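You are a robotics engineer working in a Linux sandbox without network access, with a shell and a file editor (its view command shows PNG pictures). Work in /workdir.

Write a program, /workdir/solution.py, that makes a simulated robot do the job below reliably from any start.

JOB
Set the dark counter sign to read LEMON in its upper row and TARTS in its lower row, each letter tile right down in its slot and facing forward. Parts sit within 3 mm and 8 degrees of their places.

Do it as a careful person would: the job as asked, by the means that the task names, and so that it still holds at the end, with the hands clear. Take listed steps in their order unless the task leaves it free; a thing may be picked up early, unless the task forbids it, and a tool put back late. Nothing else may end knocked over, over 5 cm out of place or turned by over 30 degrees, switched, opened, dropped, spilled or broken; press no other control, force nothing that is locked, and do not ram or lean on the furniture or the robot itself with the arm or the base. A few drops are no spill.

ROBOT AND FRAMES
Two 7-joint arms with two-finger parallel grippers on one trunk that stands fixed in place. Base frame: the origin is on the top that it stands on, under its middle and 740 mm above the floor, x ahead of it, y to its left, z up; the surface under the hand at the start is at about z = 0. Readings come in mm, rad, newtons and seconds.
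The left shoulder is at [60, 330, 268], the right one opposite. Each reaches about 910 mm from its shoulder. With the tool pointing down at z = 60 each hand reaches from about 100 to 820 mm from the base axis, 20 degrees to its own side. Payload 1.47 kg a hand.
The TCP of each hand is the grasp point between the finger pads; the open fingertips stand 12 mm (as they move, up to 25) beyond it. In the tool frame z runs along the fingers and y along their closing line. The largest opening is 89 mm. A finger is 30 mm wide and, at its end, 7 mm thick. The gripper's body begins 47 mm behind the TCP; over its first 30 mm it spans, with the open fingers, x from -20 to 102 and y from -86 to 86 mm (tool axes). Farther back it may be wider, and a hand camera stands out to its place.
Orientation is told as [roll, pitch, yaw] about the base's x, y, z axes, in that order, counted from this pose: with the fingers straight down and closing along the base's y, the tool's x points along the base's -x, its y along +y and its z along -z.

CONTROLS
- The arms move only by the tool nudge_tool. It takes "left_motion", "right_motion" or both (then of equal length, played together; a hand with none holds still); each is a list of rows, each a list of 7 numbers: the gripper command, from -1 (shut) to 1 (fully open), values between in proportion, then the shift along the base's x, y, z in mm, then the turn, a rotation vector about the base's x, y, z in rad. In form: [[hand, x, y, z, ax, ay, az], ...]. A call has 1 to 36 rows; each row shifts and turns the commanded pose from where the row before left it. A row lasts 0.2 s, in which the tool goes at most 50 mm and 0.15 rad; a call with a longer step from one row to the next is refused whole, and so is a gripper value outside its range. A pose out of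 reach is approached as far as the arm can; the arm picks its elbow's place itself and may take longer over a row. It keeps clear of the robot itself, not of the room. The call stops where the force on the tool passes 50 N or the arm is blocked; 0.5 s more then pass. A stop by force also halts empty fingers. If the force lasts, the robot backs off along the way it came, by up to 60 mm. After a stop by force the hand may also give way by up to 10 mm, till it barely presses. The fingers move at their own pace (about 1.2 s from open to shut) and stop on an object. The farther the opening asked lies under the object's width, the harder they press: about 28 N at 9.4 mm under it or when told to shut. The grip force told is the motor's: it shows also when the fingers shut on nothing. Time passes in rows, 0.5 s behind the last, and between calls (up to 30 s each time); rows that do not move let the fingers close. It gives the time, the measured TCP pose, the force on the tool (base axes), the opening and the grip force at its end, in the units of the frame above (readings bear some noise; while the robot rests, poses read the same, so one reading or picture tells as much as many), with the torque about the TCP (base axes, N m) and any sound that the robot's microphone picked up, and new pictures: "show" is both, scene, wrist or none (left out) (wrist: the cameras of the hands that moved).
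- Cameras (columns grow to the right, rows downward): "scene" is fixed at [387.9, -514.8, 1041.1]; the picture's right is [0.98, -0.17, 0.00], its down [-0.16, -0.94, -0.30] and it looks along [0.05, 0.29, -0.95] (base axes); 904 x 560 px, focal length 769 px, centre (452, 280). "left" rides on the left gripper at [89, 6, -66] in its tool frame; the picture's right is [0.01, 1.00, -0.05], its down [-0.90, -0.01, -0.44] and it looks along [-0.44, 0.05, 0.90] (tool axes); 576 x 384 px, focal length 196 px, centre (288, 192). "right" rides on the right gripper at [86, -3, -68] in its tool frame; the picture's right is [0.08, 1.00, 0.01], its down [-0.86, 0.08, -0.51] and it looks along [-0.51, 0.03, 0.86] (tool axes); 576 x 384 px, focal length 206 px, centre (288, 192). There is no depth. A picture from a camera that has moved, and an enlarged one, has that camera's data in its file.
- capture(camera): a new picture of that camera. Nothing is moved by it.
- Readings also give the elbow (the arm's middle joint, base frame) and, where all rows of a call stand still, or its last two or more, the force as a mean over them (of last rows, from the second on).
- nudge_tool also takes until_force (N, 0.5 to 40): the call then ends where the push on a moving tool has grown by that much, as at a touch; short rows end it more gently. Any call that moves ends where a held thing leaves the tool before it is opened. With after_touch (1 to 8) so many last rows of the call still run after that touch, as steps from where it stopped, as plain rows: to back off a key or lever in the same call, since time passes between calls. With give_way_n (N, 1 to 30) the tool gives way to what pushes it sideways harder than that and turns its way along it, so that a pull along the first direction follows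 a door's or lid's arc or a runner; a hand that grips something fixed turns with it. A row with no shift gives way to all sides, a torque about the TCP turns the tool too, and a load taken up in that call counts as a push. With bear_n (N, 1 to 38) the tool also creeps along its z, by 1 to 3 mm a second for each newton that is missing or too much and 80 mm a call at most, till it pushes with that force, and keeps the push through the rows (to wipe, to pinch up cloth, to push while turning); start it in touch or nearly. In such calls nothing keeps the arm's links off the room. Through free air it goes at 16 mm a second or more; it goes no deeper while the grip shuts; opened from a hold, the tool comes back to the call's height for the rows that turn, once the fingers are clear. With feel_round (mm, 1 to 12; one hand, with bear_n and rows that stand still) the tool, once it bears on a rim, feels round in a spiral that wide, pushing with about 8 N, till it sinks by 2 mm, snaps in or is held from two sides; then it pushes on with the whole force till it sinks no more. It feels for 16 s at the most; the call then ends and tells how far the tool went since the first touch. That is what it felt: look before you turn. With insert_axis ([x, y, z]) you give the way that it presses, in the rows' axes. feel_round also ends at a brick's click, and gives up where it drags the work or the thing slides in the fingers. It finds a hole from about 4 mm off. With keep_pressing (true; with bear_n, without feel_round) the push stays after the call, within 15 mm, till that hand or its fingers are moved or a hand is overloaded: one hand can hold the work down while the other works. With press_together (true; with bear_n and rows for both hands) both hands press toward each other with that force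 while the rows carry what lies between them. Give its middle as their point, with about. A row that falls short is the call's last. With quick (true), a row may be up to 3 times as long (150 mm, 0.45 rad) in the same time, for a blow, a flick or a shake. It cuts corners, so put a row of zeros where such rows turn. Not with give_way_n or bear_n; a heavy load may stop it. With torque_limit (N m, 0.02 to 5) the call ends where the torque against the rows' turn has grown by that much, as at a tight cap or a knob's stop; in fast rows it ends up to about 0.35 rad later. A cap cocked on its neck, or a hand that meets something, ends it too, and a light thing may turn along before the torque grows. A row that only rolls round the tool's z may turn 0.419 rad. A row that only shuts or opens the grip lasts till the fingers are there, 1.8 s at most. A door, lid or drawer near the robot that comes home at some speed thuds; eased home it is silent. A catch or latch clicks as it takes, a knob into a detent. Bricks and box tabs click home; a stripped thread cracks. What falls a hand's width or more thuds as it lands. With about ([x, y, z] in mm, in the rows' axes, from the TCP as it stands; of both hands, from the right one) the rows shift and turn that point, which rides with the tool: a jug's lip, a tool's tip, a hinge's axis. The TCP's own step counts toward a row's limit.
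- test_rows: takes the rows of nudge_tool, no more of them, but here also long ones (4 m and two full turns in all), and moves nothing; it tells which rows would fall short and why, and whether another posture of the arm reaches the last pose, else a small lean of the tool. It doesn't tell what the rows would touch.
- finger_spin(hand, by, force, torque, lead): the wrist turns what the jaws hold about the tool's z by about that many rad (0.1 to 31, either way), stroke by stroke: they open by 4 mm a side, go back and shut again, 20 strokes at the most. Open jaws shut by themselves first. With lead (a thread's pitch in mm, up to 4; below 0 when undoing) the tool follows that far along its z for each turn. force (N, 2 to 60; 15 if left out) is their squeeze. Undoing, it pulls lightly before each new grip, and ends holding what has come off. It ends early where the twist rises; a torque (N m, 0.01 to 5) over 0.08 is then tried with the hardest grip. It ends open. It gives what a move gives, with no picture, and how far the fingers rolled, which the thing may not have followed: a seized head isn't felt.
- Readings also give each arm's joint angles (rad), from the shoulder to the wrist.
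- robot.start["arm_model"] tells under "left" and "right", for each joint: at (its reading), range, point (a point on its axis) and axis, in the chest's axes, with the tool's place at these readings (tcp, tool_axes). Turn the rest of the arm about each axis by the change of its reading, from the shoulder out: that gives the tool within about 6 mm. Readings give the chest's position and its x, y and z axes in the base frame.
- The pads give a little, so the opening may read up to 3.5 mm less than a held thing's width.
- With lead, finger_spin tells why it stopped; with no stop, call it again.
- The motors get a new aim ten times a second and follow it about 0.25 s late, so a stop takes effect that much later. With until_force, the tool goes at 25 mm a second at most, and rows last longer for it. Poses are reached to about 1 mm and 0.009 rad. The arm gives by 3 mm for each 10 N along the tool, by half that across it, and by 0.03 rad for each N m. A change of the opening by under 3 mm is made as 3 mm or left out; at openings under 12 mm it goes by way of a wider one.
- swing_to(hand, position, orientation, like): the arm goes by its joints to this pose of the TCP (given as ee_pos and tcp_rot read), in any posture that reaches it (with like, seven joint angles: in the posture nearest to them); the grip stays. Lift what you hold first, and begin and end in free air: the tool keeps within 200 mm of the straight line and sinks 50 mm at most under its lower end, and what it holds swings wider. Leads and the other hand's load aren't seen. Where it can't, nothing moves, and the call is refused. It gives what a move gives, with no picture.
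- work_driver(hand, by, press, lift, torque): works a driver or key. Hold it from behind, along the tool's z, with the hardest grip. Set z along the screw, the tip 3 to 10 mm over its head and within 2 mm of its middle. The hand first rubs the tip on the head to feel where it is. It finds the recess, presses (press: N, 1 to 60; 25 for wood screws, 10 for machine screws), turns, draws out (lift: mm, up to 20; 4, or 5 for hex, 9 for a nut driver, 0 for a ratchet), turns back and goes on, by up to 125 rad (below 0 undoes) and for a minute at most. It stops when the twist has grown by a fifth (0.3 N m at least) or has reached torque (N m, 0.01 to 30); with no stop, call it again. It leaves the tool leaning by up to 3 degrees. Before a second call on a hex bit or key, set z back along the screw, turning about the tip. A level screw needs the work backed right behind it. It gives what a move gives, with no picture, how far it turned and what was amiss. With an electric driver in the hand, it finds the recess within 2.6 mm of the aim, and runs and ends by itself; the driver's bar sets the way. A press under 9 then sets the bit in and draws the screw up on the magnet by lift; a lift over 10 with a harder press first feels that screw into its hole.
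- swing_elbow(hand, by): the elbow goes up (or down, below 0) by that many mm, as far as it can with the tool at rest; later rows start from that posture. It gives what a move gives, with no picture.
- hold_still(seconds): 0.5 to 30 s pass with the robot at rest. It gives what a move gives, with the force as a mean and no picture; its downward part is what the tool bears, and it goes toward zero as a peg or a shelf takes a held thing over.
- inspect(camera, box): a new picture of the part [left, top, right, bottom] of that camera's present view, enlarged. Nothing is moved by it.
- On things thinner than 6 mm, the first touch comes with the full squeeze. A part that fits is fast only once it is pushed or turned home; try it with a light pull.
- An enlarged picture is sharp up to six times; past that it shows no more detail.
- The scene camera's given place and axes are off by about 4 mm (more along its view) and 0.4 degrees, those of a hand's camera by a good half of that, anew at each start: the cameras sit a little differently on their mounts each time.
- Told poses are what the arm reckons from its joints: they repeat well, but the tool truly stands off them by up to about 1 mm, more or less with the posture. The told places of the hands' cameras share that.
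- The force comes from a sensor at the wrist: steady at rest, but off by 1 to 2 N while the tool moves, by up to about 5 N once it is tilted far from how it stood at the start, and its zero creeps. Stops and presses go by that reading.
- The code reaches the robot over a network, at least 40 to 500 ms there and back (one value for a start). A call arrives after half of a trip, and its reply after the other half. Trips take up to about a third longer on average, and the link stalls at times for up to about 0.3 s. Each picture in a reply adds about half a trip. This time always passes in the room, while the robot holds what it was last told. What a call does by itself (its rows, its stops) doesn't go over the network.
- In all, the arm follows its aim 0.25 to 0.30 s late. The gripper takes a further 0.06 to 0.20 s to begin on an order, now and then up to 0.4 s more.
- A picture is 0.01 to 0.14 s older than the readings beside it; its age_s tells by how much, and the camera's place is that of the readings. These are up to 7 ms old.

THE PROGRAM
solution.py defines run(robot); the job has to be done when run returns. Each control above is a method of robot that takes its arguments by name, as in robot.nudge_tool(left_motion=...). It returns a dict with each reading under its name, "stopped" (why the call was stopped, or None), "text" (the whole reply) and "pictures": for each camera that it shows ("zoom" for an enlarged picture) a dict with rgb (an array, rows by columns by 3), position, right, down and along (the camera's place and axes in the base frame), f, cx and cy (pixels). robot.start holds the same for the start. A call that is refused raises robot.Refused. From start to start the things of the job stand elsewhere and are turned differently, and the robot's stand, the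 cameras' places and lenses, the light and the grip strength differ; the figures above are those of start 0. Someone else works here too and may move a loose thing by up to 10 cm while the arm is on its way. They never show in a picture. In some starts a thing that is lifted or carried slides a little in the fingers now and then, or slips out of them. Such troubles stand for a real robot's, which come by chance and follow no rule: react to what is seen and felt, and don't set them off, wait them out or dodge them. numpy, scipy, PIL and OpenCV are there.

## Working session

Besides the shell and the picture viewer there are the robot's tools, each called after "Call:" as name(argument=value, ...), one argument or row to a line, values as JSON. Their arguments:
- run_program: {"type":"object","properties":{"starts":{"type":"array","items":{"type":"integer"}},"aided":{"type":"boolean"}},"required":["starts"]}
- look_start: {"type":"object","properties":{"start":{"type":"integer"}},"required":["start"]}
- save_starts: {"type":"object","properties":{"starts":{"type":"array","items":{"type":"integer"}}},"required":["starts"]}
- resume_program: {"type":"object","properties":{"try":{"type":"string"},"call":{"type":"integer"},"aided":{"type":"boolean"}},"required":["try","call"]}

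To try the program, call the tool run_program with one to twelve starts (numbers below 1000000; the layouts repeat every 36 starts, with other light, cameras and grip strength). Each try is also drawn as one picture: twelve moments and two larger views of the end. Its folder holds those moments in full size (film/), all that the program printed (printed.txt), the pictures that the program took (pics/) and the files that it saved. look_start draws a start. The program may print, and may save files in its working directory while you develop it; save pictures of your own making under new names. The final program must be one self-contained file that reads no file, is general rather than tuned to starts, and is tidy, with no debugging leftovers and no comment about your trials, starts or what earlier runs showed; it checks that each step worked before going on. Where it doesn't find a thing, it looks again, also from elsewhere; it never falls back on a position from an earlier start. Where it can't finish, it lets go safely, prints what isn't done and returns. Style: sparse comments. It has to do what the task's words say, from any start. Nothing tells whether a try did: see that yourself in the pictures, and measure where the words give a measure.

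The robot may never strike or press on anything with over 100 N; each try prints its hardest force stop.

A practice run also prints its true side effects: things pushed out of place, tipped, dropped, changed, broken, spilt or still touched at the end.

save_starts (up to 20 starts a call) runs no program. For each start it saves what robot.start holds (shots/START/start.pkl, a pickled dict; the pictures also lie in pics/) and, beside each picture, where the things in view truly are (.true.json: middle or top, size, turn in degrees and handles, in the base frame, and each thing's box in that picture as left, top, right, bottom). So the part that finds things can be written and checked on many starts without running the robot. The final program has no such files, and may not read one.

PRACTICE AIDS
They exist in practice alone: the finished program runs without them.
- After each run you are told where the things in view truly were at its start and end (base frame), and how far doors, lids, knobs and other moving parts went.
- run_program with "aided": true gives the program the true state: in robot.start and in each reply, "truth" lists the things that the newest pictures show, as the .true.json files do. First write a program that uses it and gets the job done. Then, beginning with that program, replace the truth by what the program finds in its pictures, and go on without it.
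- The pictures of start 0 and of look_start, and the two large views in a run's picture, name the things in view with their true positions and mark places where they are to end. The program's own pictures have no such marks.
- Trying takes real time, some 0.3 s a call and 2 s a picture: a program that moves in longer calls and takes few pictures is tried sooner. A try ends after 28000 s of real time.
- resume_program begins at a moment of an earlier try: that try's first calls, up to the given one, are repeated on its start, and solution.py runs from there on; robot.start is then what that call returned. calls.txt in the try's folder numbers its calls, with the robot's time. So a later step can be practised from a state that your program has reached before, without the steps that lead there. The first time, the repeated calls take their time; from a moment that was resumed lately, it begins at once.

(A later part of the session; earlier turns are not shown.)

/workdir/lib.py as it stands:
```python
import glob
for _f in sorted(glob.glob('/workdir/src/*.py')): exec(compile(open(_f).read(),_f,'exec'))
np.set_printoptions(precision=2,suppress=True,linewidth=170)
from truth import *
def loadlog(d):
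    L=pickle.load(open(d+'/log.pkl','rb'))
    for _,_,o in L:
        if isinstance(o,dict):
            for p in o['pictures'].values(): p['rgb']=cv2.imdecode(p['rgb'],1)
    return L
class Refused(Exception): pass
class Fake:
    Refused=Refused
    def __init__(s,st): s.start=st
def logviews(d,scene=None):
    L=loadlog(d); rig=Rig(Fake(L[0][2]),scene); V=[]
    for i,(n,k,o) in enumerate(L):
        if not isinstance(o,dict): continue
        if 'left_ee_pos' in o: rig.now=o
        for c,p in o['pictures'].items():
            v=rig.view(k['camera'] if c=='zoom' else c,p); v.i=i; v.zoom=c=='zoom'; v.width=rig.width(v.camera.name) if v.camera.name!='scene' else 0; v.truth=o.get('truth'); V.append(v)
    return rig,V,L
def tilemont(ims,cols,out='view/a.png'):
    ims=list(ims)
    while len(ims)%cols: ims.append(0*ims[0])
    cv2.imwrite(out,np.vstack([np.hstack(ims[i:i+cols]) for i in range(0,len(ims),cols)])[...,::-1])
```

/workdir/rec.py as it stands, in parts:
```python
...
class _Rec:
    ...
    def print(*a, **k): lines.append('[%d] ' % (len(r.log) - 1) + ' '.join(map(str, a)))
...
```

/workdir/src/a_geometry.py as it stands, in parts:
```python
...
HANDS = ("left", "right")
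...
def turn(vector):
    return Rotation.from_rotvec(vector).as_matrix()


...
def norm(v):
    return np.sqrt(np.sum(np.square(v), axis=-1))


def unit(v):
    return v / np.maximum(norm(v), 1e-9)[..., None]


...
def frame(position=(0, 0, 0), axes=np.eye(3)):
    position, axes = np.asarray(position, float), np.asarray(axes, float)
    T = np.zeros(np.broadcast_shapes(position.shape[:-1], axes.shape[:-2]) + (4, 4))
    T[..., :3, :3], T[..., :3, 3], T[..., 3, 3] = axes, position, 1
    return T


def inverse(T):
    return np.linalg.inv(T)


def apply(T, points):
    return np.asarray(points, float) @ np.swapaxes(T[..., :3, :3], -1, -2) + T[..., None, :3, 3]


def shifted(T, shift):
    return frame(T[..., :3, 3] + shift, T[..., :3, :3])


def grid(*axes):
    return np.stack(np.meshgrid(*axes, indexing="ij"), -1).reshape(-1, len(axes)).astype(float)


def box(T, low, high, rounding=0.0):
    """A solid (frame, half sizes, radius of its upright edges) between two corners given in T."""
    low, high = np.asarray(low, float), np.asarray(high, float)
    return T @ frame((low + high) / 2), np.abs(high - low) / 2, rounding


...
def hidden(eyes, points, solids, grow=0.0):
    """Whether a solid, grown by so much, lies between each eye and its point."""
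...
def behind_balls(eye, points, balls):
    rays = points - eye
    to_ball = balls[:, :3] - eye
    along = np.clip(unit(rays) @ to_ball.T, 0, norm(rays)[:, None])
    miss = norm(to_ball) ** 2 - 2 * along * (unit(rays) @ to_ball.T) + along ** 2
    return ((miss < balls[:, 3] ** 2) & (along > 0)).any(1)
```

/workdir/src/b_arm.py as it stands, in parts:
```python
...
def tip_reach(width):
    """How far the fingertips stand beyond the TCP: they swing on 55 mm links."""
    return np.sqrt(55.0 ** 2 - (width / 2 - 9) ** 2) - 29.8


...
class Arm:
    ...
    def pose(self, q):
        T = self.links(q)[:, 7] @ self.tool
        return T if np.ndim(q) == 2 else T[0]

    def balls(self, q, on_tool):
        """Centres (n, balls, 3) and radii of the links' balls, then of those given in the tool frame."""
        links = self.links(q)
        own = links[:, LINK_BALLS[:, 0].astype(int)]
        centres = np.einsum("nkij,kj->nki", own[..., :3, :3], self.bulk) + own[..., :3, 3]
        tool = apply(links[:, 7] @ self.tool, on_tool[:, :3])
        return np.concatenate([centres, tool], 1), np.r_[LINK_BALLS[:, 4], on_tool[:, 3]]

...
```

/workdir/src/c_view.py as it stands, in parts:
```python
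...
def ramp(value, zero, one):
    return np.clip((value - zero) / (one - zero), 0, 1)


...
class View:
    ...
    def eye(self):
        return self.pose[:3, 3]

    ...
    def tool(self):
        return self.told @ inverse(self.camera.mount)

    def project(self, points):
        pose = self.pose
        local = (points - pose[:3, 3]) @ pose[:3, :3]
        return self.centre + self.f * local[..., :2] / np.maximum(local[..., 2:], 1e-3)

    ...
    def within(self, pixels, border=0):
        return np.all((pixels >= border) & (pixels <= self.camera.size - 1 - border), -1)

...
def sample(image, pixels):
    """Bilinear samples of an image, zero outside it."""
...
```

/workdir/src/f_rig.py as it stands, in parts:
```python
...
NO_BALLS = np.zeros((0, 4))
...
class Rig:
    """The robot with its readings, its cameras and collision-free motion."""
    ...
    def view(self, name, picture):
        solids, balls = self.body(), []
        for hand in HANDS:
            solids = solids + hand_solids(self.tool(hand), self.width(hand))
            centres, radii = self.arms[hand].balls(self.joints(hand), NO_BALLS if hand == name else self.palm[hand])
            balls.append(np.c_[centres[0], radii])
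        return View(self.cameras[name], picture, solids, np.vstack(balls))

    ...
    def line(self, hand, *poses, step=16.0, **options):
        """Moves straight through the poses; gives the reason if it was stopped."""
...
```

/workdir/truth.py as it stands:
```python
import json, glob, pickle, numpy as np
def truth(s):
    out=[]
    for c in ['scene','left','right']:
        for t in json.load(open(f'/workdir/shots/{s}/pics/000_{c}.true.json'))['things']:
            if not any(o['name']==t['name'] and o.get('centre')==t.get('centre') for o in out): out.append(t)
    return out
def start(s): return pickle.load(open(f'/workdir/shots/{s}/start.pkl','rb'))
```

Call:
run_program(
  starts=[1,37],
  aided=true,
)

```text
start 1: the program ran to its end; ended at 254 s after 112 calls; force stops 0; side effects: none; picture: runs/007_start1/film.png
truly, at the start (base frame, mm): counter sign middle [450.0, -192.0, 25.0], turned -175.0 degrees; letter t tile middle [308.0, -457.0, 25.0], turned 60.0 degrees; letter a tile middle [457.0, 113.0, 66.0], turned 120.0 degrees; letter r tile middle [474.0, -418.0, 66.0], turned 90.0 degrees; letter t tile middle [324.0, -375.0, 25.0], turned -26.0 degrees; letter s tile middle [303.0, -312.0, 25.0], turned 164.0 degrees; letter l tile middle [282.0, 267.0, 25.0], turned 167.0 degrees; letter e tile middle [501.0, 38.0, 66.0], turned 120.0 degrees; letter m tile middle [435.0, 50.0, 37.0], turned 120.0 degrees; letter o tile middle [474.0, -330.0, 66.0], turned 90.0 degrees; letter n tile middle [278.0, 29.0, 25.0], turned -102.0 degrees; letter p tile middle [474.0, -374.0, 66.0], turned -90.0 degrees; letter c tile middle [479.0, 76.0, 66.0], turned -60.0 degrees; letter h tile middle [522.0, 0.0, 66.0], turned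 -60.0 degrees; letter block middle [446.0, -396.0, 25.0], turned -90.0 degrees; letter u tile middle [474.0, -461.0, 66.0], turned -90.0 degrees
truly, at the end (base frame, mm): counter sign middle [450.0, -192.0, 25.0], turned -175.0 degrees; letter t tile middle [308.0, -457.0, 25.0], turned 60.0 degrees; letter a tile middle [457.0, 113.0, 66.0], turned 120.0 degrees; letter r tile middle [474.0, -418.0, 66.0], turned 90.0 degrees; letter t tile middle [324.0, -375.0, 25.0], turned -26.0 degrees; letter s tile middle [303.0, -312.0, 25.0], turned 164.0 degrees; letter l tile middle [282.0, 267.0, 25.0], turned 167.0 degrees; letter e tile middle [501.0, 38.0, 66.0], turned 120.0 degrees; letter m tile middle [435.0, 50.0, 37.0], turned 120.0 degrees; letter o tile middle [474.0, -330.0, 66.0], turned 90.0 degrees; letter n tile middle [278.0, 29.0, 25.0], turned -102.0 degrees; lid middle [646.0, 471.0, 161.0], turned -49.0 degrees; glass storage jar middle [646.0, 471.0, 78.0], turned -49.0 degrees
[112] calls 113 pics 3 real 129 cpu 2

start 37: the program ran to its end; ended at 255 s after 111 calls; force stops 0; side effects: none; picture: runs/007_start37/film.png
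truly, at the start (base frame, mm): counter sign middle [450.0, -192.0, 25.0], turned -175.0 degrees; letter t tile middle [308.0, -457.0, 25.0], turned 60.0 degrees; letter a tile middle [457.0, 113.0, 66.0], turned 120.0 degrees; letter r tile middle [474.0, -418.0, 66.0], turned 90.0 degrees; letter t tile middle [324.0, -375.0, 25.0], turned -26.0 degrees; letter s tile middle [303.0, -312.0, 25.0], turned 164.0 degrees; letter l tile middle [282.0, 267.0, 25.0], turned 167.0 degrees; letter e tile middle [501.0, 38.0, 66.0], turned 120.0 degrees; letter m tile middle [435.0, 50.0, 37.0], turned 120.0 degrees; letter o tile middle [474.0, -330.0, 66.0], turned 90.0 degrees; letter n tile middle [278.0, 29.0, 25.0], turned -102.0 degrees; letter c tile middle [479.0, 76.0, 66.0], turned -60.0 degrees; letter h tile middle [522.0, 0.0, 66.0], turned -60.0 degrees; letter block middle [466.0, 43.0, 25.0], turned -60.0 degrees; letter p tile middle [474.0, -374.0, 66.0], turned -90.0 degrees; letter u tile middle [474.0, -461.0, 66.0], turned -90.0 degrees
truly, at the end (base frame, mm): counter sign middle [450.0, -192.0, 25.0], turned -175.0 degrees; letter t tile middle [308.0, -457.0, 25.0], turned 60.0 degrees; letter a tile middle [457.0, 113.0, 66.0], turned 120.0 degrees; letter r tile middle [474.0, -418.0, 66.0], turned 90.0 degrees; letter t tile middle [324.0, -375.0, 25.0], turned -26.0 degrees; letter s tile middle [303.0, -312.0, 25.0], turned 164.0 degrees; letter l tile middle [282.0, 267.0, 25.0], turned 167.0 degrees; letter e tile middle [501.0, 38.0, 66.0], turned 120.0 degrees; letter m tile middle [435.0, 50.0, 37.0], turned 120.0 degrees; letter o tile middle [474.0, -330.0, 66.0], turned 90.0 degrees; letter n tile middle [278.0, 29.0, 25.0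], turned -102.0 degrees
[111] calls 112 pics 3 real 130 cpu 2
```

```bash
cd /workdir && python3 - <<'E'
from lib import *
for d in sorted(glob.glob('runs/007*')):
    L=loadlog(d); prev=L[0][2]; rig=Rig(Fake(prev),None); ok=[]
    for i,(n,k,o) in enumerate(L):
        if n=='swing_to':
            h=k['hand']; q0=np.array(prev[h+'_joint angles']); A=rig.arms[h]; q=np.array(k['like'])
            tr=A.pose(np.linspace(q0,q,21))[:,:3,3]; dev=norm(tr-np.linspace(tr[0],tr[-1],21)).max(); sink=tr[[0,-1],2].min()-tr[:,2].min()
            el=lambda q:A.balls(q,NO_BALLS)[0][0,9]
            if isinstance(o,str): print(i,h,q0,q,el(q).round(),int(dev),int(sink),o[:30]); continue
            q1=np.array(o[h+'_joint angles']); dq=q1-q; T=o['time_s']-prev['time_s']
            if norm(el(q)-el(q1))>25 or o['stopped']: print(i,h,q,dq[:3],el(q).round(),el(q1).round(),int(dev),int(sink),round(T-abs(q1-q0).max()/.9,1),o['stopped'])
            else: ok.append([*q,*el(q),dev,sink,T-abs(q1-q0).max()/.9,norm(el(q)-el(q1))])
        if isinstance(o,dict) and 'left_ee_pos' in o: prev=o
    print(len(ok)); print(np.percentile(ok,[0,10,50,90,100],axis=0))
E
```

```text
16 left [-0.53 -1.04  0.41  2.08 -0.13  1.45 -0.27] [ 0.95  0.24 -0.28] [-126.  198.  454.] [-102.  396.  505.] 79 0 1.1 None
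22 left [-0.35 -1.   -0.12  2.32 -0.89  0.96  0.51] [-1.54  0.22  0.5 ] [-146.  262.  467.] [132. 173. 506.] 28 0 1.0 None
40 left [-0.51 -1.22  0.29  2.03  0.02  1.81  1.13] [ 0.42  0.12 -0.01] [-156.  192.  413.] [-175.  295.  441.] 49 0 1.1 None
68 left [-0.85 -1.06  1.05  2.16 -0.2   1.03 -0.52] [ 0.12  0.17 -0.01] [-67. 121. 431.] [-66. 159. 471.] 7 0 1.8 None
108
[[  -1.45   -1.     -1.24    1.06   -1.56   -0.22   -2.27 -148.99 -337.64  452.51    1.64    0.      0.84    0.06]
 [  -0.79   -0.85   -0.83    1.56   -0.69    0.52   -1.18 -104.16  247.73  489.35   12.42    0.      0.91    0.54]
 [   0.01   -0.39   -0.2     2.     -0.08    1.18   -0.43    9.87  339.26  546.93   35.67    0.      1.12    1.74]
 [   0.93    0.09    0.63    2.44    0.54    1.94    0.4   109.37  409.83  560.17  125.33    3.96    1.76    6.92]
 [   1.79    0.64    0.99    2.74    1.03    2.27    2.11  205.39  536.6   562.13  330.13   75.19    2.15   20.13]]
18 left [-0.48 -0.92  0.98  1.96 -0.17  1.05 -0.39] [ 0.28  0.3  -0.04] [-111.  195.  466.] [-74. 263. 521.] 94 0 1.1 None
22 left [-0.18 -1.2  -0.97  2.03 -0.43  1.    0.2 ] [-0.37  0.44  0.02] [-203.  323.  399.] [-113.  271.  499.] 208 0 1.1 None
77 left [-0.89 -0.97 -0.9   1.57 -0.28  1.37  0.37] [-0.17  0.17 -0.06] [-109.  182.  458.] [-67. 185. 490.] 59 0 1.2 None
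108
[[  -1.4    -1.31   -1.34    1.2    -0.88    0.33   -2.3  -189.91 -292.62  380.56    1.87    0.      1.      0.2 ]
 [  -0.67   -0.78   -0.94    1.5    -0.49    0.66   -0.93 -100.36  260.67  504.64    7.33    0.      1.08    0.65]
 [   0.08   -0.37   -0.11    1.9    -0.      1.39    0.16   12.74  334.24  548.84   36.34    0.      1.24    1.76]
 [   0.81   -0.05    0.62    2.42    0.51    1.89    0.8    94.54  398.86  560.87  112.75    0.01    1.97    4.9 ]
 [   1.38    0.27    1.28    2.88    0.97    2.29    1.74  165.19  550.28  561.99  454.39   39.29    2.45   14.2 ]]
```

```bash
cd /workdir && cat > src/d_fit.py <<'E'


# ---------------------------------------------------------------- shapes and their fit to pictures

# Proportions of the set at scale 1; the scale itself is measured on the sign.
TILE_HALF = np.array([18.0, 7.0, 22.0])
TANG_HALF = np.array([13.0, 4.5, 6.0])
TILE_FOOT = TILE_HALF[2] + 2 * TANG_HALF[2]
TILE_ROUNDING = 1.0
SLOT_PITCH = 46.0
SLOT_HALF = np.array([13.5, 5.0])
SLOT_CHAMFER = np.array([1.2, 1.2])
RACK_HALF_DEPTH, RACK_END, RACK_STEP = 48.0, 6.0, 12.0
ROW_PLACES = ((30.0, 54.0), (-24.0, 24.0))


def edge(a, b, normal_1, normal_2, rounding=0.0, piece=6.0, trim=1.5):
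    """Short pieces of an edge: rows of (middle, half extent, both face normals, rounding)."""
    a, b = np.asarray(a, float), np.asarray(b, float)
    a, b = a + trim * unit(b - a), b - trim * unit(b - a)
    count = max(1, round(norm(b - a) / piece))
    return [np.r_[a + (b - a) * (k + 0.5) / count, (b - a) / count / 2, normal_1, normal_2, rounding]
            for k in range(count)]


def box_edges(centre, half, rounding):
    rows = []
    for i, j, k in ((0, 1, 2), (1, 2, 0), (2, 0, 1)):
        for s, t in grid((-1, 1), (-1, 1)):
            n1, n2, along = s * np.eye(3)[j], t * np.eye(3)[k], np.eye(3)[i] * half
            middle = centre + (n1 + n2) * half
            rows += edge(middle - along, middle + along, n1, n2, rounding, piece=4.0)
    return rows


def tile_edges():
    tang = box_edges((0, 0, TANG_HALF[2] - TILE_FOOT), TANG_HALF, 0.0)
    return np.array(box_edges(np.zeros(3), TILE_HALF, TILE_ROUNDING) + [e for e in tang if e[2] < -TILE_HALF[2] - 1])


def rack_edges(columns):
    end = X * (columns * SLOT_PITCH / 2 + RACK_END)
    (_, high), (_, low) = ROW_PLACES
    profile = np.array([(0, -RACK_HALF_DEPTH, 0), (0, -RACK_HALF_DEPTH, low), (0, RACK_STEP, low),
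                        (0, RACK_STEP, high), (0, RACK_HALF_DEPTH, high), (0, RACK_HALF_DEPTH, 0)])
    faces = (-Y, Z, -Y, Z, Y, -Z)
    rows = []
    for k, point in enumerate(profile):
        if k != 2:
            rows += edge(point - end, point + end, faces[k - 1], faces[k], piece=9.0)
        for side in (-1, 1):
            rows += edge(point + side * end, profile[(k + 1) % 6] + side * end, side * X, faces[k])
    for (y, z), column in itertools.product(ROW_PLACES, range(columns)):
        mouth = np.array([(column - (columns - 1) / 2) * SLOT_PITCH, y, z - SLOT_CHAMFER[1]])
        for out, along in ((X, Y), (-X, Y), (Y, X), (-Y, X)):
            half = np.r_[SLOT_HALF, 0]
            rows += edge(mouth + (out - along) * half, mouth + (out + along) * half, unit(Z - out), -out, piece=8.0)
    return np.array(rows)


def finger_edges(width):
    tip, rows = tip_reach(width), []
    for side in (-1, 1):
        for x, inner, outer, back in FINGER_STEPS:
            corner = np.array([x, side * (width / 2 + outer), tip - back])
            rows += edge(corner, corner + side * (inner - outer) * Y, X, Z, piece=1.0, trim=0.8)
            rows += edge(corner, corner - 12 * Z, X, side * Y, piece=2.0, trim=2.5)
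    return np.array(rows)


FINGER_STEPS = np.array([(16.0, 1.5, 6.0, 0.0), (14.0, 8.0, 12.0, 13.0)])


class Fingers:
    """The fingers as one picture saw them: they tie its camera to the tool."""
    scale = 1.0

    def __init__(self, view, width):
        self.pose, self.edges = view.tool, finger_edges(width)

    def solids(self):
        return []


def contrast_image(view):
    return view.colours * np.array([3.0, 1.5, 1.0], np.float32)


class Outline:
    """The edges of one thing that one picture should show, and where they are found in it."""

    def __init__(self, view, thing, others=(), behind_robot=True):
        self.view, self.thing = view, thing
        edges = thing.edges
        to_eye = unit(apply(inverse(thing.pose), [view.eye]) / thing.scale - edges[:, :3])
        facing = np.sort([np.sum(to_eye * edges[:, 6:9], 1), np.sum(to_eye * edges[:, 9:12], 1)], axis=0)
        outward = edges[:, 6:9] + edges[:, 9:12]
        grazed = unit(np.cross(to_eye, edges[:, 3:6]))
        grazed *= np.sign(np.sum(grazed * outward, 1))[:, None]
        rim = facing[0] < 0
        points = edges[:, :3] + edges[:, 12:] * (np.where(rim[:, None], grazed, unit(outward)) - outward)
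        shown = (facing[1] > 0.05) & (rim | (facing[0] > 0.07))
        for end in (-1, 1):
            ends = self._placed(edges[:, :3] + end * edges[:, 3:6] + 2.5 * to_eye + 0.1 * outward)
            shown &= view.within(view.project(ends), 3) & ~hidden(view.eye, ends, thing.solids())
            shown &= ~hidden(view.eye, ends, others, 0.7)
            if behind_robot:
                shown &= ~hidden(view.eye, ends, view.solids, 0.5) & ~behind_balls(view.eye, ends, view.balls)
        self.points, self.extents, self.rim = points[shown], edges[shown, 3:6], rim[shown]
        self.zoom = view.f / np.maximum((self._placed(self.points) - view.eye) @ view.pose[:3, 2], 20)
        self.found = self.normals = self.weights = None

    def _placed(self, points):
        return apply(self.thing.pose, points * self.thing.scale)

    def pixels(self):
        return self.view.project(self._placed(self.points))

    def profiles(self, reach, steps):
        """Edge strength across each piece, at offsets (pixels) of up to reach mm."""
        middle = self.pixels()
        along = self.view.project(self._placed(self.points + self.extents)) - middle
        self.normals = unit(along[:, ::-1] * (-1, 1))
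        spacing = np.maximum(reach * self.zoom, 3.0) / steps
        offsets = spacing[:, None] * np.arange(-steps - 1, steps + 2)
        spots = (middle[:, None, None] + offsets[:, :, None, None] * self.normals[:, None, None]
                 + np.linspace(-1, 1, 7)[:, None] * along[:, None, None])
        colours = sample(contrast_image(self.view), spots).mean(2)
        return offsets[:, 1:-1], norm(colours[:, 2:] - colours[:, :-2]) / np.minimum(2 * spacing, 2.5)[:, None]

    def search(self, reach):
        offsets, strength = self.profiles(reach, int(np.clip(2 * reach * self.zoom.max(), 8, 40)))
        before, at, after = strength[:, :-2], strength[:, 1:-1], strength[:, 2:]
        nearness = np.exp(-1.5 * np.square(offsets[:, 1:-1] / offsets[:, -1:]))
        merit = ((at >= before) & (at > after)) * np.sqrt(at) * nearness
        rows, best = np.arange(len(at)), merit.argmax(1)
        before, at, after = before[rows, best], at[rows, best], after[rows, best]
        between = np.clip((after - before) / np.maximum(4 * at - 2 * before - 2 * after, 1e-6), -1, 1)
        offset = offsets[rows, best + 1] + between * (offsets[:, 1] - offsets[:, 0])
        self.found = self.pixels() + offset[:, None] * self.normals
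        self.weights = ramp(at, 0.012, 0.05) * (merit.max(1) > 0)

    def misses(self):
        """Distances in mm between the edges and their finds."""
        return np.sum((self.pixels() - self.found) * self.normals, 1) / self.zoom

    def spread(self):
        return np.hypot(np.where(self.rim, 0.12, 0.25), 0.35 / self.zoom)

    def match(self):
        """The share of the edges that are found in their place."""
        return float(np.mean((self.weights > 0.1) & (np.abs(self.misses()) < 0.2 + 2.5 * self.spread())))


class Unknown:
    """Some values to be fitted: how far off each may be, and how a change of them is made."""

    def __init__(self, doubts, change):
        self.doubts, self.change = np.array(doubts, float), change
        self.total = np.zeros(len(self.doubts))


def freedom(thing, doubts, axes=np.eye(3)):
    """Lets a thing shift along and turn about the axes: six doubts, zero where it cannot."""
    free = np.flatnonzero(doubts)

    def change(values):
        step = np.zeros(6)
        step[free] = values
        thing.pose = frame(thing.pose[:3, 3] + axes @ step[:3], turn(axes @ step[3:]) @ thing.pose[:3, :3])

    return Unknown(np.array(doubts)[free], change)


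SLIDING = (10, 10, 0, 0, 0, 0.3)


def fit(make_outlines, unknowns, reaches=(3.0, 2.0, 1.2, 0.8)):
    """Moves the unknowns until the edges lie on those in the pictures; gives the last outlines."""
    doubts = np.concatenate([u.doubts for u in unknowns])
    outlines = []
    for reach in reaches:
        outlines = [o for o in make_outlines() if len(o.points) >= 4]
        if not outlines:
            break
        for outline in outlines:
            outline.search(reach)
        spread = np.concatenate([o.spread() for o in outlines])
        found = np.concatenate([o.weights for o in outlines])
        misses = np.concatenate([o.misses() for o in outlines])
        columns = []
        for unknown in unknowns:
            for step in np.diag(unknown.doubts * 1e-3):
                unknown.change(step)
                columns.append((np.concatenate([o.misses() for o in outlines]) - misses) * 1e3)
                unknown.change(-step)
        J, total = np.array(columns).T, np.concatenate([u.total for u in unknowns]) / doubts
        step = np.zeros(len(doubts))
        for tolerance in np.geomspace(reach, reach / 8, 6):
            weights = found / spread ** 2 / (1 + np.square((misses + J @ step) / np.hypot(tolerance, 1.5 * spread))) ** 2
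            step = -np.linalg.solve((J.T * weights) @ J + np.eye(len(step)), (J.T * weights) @ misses + total)
        parts = np.split(step * doubts, np.cumsum([len(u.doubts) for u in unknowns]))
        for unknown, part in zip(unknowns, parts):
            unknown.change(part)
            unknown.total += part
    return outlines


def best_shift(outline, motions, reach):
    """Of the trial motions (frames, applied in the base frame), the one that lays most edges on the picture's."""
    offsets, strength = outline.profiles(reach, 60)
    strength = ndimage.gaussian_filter1d(np.minimum(strength, 0.08), 2.0, axis=1)
    moved = outline.view.project(apply(motions @ outline.thing.pose, outline.points * outline.thing.scale))
    across = np.sum((moved - outline.pixels()) * outline.normals, -1)
    column = np.rint(60 + 60 * across / offsets[:, -1]).astype(int)
    hits = strength[np.arange(len(strength)), np.clip(column, 0, 120)] * ((column >= 0) & (column <= 120))
    return motions[np.argmax(hits.sum(1))]


def slide_onto(view, thing, others, span=6.0, angle=0.0):
    """Rough placing of a thing on the counter's plane, ahead of a fit."""
    outline = Outline(view, thing, others)
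    if len(outline.points) >= 4:
        trials = grid(*[np.linspace(-span, span, 19)] * 2, [0], np.linspace(-angle, angle, 9 if angle else 1))
        middle = thing.pose[:3, 3]
        motions = frame(middle + trials[:, :3], turn(trials[:, 3:] * Z)) @ frame(-middle)
        thing.pose = best_shift(outline, motions, 1.6 * span + 2) @ thing.pose
E
cat > src/e_things.py <<'E'


class Tile:
    """Frame: the middle of the pale body, x to the reader's right, y to the back, z up from the tang."""
    edges = tile_edges()

    def __init__(self, pose, scale):
        self.pose, self.scale = pose, scale

    def solids(self):
        half, tang = TILE_HALF * self.scale, TANG_HALF * self.scale
        return [box(self.pose, -half, half), box(self.pose @ frame(-Z * (half[2] + tang[2])), -tang, tang)]


class Rack:
    """The sign or a letter block. Frame: the middle of its foot, x to the reader's right, y to the back."""

    def __init__(self, pose, scale, columns):
        self.pose, self.scale, self.columns = pose, scale, columns
        self.edges = rack_edges(columns)

    def solids(self):
        end, (_, high), (_, low) = self.columns * SLOT_PITCH / 2 + RACK_END, *ROW_PLACES
        return [box(self.pose, self.scale * np.array([-end, front, 0]), self.scale * np.array([end, RACK_HALF_DEPTH, top]))
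                for front, top in ((-RACK_HALF_DEPTH, low), (RACK_STEP, high))]
E
cat >> lib.py <<'E'
def drawout(os,k=1):
    im=cv2.resize(os[0].view.rgb,None,fx=k,fy=k,interpolation=cv2.INTER_CUBIC)
    P=lambda p:tuple(np.rint(((p+.5)*k-.5)*16).astype(int))
    for o in os:
        a=o.view.project(o._placed(o.points-o.extents*.6)); b=o.view.project(o._placed(o.points+o.extents*.6))
        good=(o.weights>.1)&(abs(o.misses())<.2+2.5*o.spread()) if o.found is not None else np.ones(len(a),bool)
        for p,q,g in zip(a,b,good): cv2.line(im,P(p),P(q),(0,80,255) if g else (255,0,0),1,cv2.LINE_AA,4)
    return im
E
cat > t_geo.py <<'E'
exec(open('lib.py').read())
import sys
ims=[];keep=[]
for d in sys.argv[1:]:
    rig,V,L=logviews(d); s=int(d.split('start')[1])%36
    t=[t for t in truth(s) if t['name']=='counter sign'][0]
    sign=Rack(frame((*t['centre'][:2],t['foot_top_z'][0]),turn(Z*np.radians(t['yaw']))),t['size'][0]/242,5)
    Zm=[v for v in V if v.zoom]; sv=Zm[0:4]+Zm[7:11]; fv=Zm[4:7]+Zm[11:14]
    def cam(c):
        def ch(v): c.error=c.error+v
        return Unknown([2.5]*3+[.005]*3,ch)
    def sc(v): sign.scale+=v[0]
    def wob(v):
        def ch(x): v.told=shifted(v.told,x)
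        return Unknown([.4]*3,ch)
    U=[freedom(sign,(10,10,5,0,0,.2)),Unknown([.03],sc)]+[cam(rig.cameras[h]) for h in HANDS]+[wob(v) for v in sv]
    os_=fit(lambda:[Outline(v,sign) for v in sv],U,(5,4,3,2,1.2,.8,.8))
    print(d,'d',U[0].total,'scale',sign.scale*242,t['size'],[round(o.match(),2) for o in os_])
    for h in HANDS: print(' ',h,rig.cameras[h].error*[1,1,1,57,57,57])
    print(' wob',np.std([u.total for u in U[4:]]))
    keep.append((rig,sign,sv,fv,Zm[14:],os_))
    ims+=[drawout([os_[0]],1.5),drawout([os_[5]],1.5)]
tilemont(ims[:4],2)
# residual table by edge kind
import collections
R=collections.defaultdict(list)
for rig,sign,sv,fv,_,_ in keep:
    for v in sv:
        o=Outline(v,sign); o.search(1.5); m=o.misses(); P=o.points.copy(); G=[]
        for ax in np.eye(3):
            o.points=P+ax*.1; G.append((o.misses()-m)*10)
        o.points=P; G=np.array(G).T
        for p,e,mm,g,w in zip(P,o.extents,m,G,o.weights):
            k=np.argmax(abs(e)); p=p.copy(); p[k]=0
            if abs(p[0])<115: p[0]=(p[0]+23)%46-23
            if w>.3: R[(k,*p.round(1))].append([*g,mm])
for k in sorted(R):
    a=np.array(R[k]); w=np.ones(len(a))
    for _ in range(10):
        x=-np.linalg.solve((a[:,:3].T*w)@a[:,:3]+.02*np.eye(3),(a[:,:3].T*w)@a[:,3]); r=a[:,:3]@x+a[:,3]; w=1/(1+(r/.2)**2)
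    print(int(k[0]),np.array(k[1:]),len(a),x,'mad %.2f'%np.median(abs(r)),end=' | ')
E
python3 t_geo.py runs/006* | tr -s ' '
```

```text
runs/006_start21 d [ 0.38 -0.73 -1.77 0.01] scale 232.7651279828622 [233.0, 93.0, 52.0] [0.91, 0.85, 0.74, 0.88, 0.85, 0.8, 0.77, 0.84]
 left [ 1.08 4.83 5.81 0.78 -0.12 0.02]
 right [-0.23 0.62 -2.86 0.08 0.01 0.26]
 wob 0.4238350478562539
runs/006_start25 d [ 0.13 0.15 -0.36 0. ] scale 225.33011632116765 [226.0, 90.0, 50.0] [0.79, 0.89, 0.96, 0.81, 0.74, 0.84, 0.94, 0.71]
 left [-3.91 4.12 1.28 0.8 0.14 -0.05]
 right [ 1.34 1.97 -2.8 0.06 0.1 -0.08]
 wob 0.47401567157008856
runs/006_start9 d [-0.34 -0.44 1.18 0. ] scale 230.06482639706 [230.0, 91.0, 51.0] [0.93, 0.85, 0.86, 0.85, 0.93, 0.82, 0.85, 0.74]
 left [ 3.14 -5.93 3.71 -0.43 -0.08 -0.16]
 right [ 0.76 7.15 4.16 0.87 -0.14 -0.22]
 wob 0.28197340350932143
0 [ 0. -48. 0.] 268 [0. 0.02 0.66] mad 0.16 | 0 [ 0. -48. 24.] 648 [-0. 0.17 -0.07] mad 0.19 | 0 [ 0. -29. 22.8] 344 [ 0. -0.8 0.13] mad 0.24 | 0 [ 0. -19. 22.8] 359 [ 0. -0.56 0.31] mad 0.37 | 0 [ 0. 12. 54.] 524 [-0. -1.12 -0.92] mad 0.25 | 0 [ 0. 25. 52.8] 342 [-0. -0.38 -0.28] mad 0.22 | 0 [ 0. 35. 52.8] 340 [ 0. -0.34 -0.36] mad 0.22 | 0 [ 0. 48. 0.] 297 [-0. -0.09 -0.68] mad 0.07 | 0 [ 0. 48. 54.] 630 [-0. 0.53 -0.92] mad 0.23 | 1 [-121. 0. 0.] 121 [-0.13 -0. 1.14] mad 0.06 | 1 [-121. 0. 24.] 213 [-0.26 0. -0.25] mad 0.13 | 1 [-121. 0. 54.] 138 [-0.17 0. -0.47] mad 0.13 | 1 [-13.5 0. 22.8] 116 [ 0.01 -0. 0.44] mad 0.20 | 1 [-13.5 0. 52.8] 115 [0.11 0. 0.18] mad 0.20 | 1 [13.5 0. 22.8] 116 [0.06 0. 0.63] mad 0.18 | 1 [13.5 0. 52.8] 113 [ 0.01 -0. 0.16] mad 0.16 | 1 [121. 0. 0.] 96 [0.16 0. 0.98] mad 0.09 | 1 [121. 0. 24.] 211 [ 0.18 -0. -0.21] mad 0.14 | 1 [121. 0. 54.] 137 [ 0.07 -0. -0.26] mad 0.11 | 2 [-121. -48. 0.]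 59 [0.03 0.33 0. ] mad 0.22 | 2 [-121. 12. 0.] 60 [ 0.23 -1.3 0. ] mad 0.19 | 2 [-121. 48. 0.] 104 [0. 0.04 0. ] mad 0.15 | 2 [121. -48. 0.] 52 [-0.33 0.17 -0. ] mad 0.23 | 2 [121. 12. 0.] 47 [-0.2 -0.89 -0. ] mad 0.12 | 2 [121. 48. 0.] 120 [-0.01 -0.06 0. ] mad 0.06 | 
```

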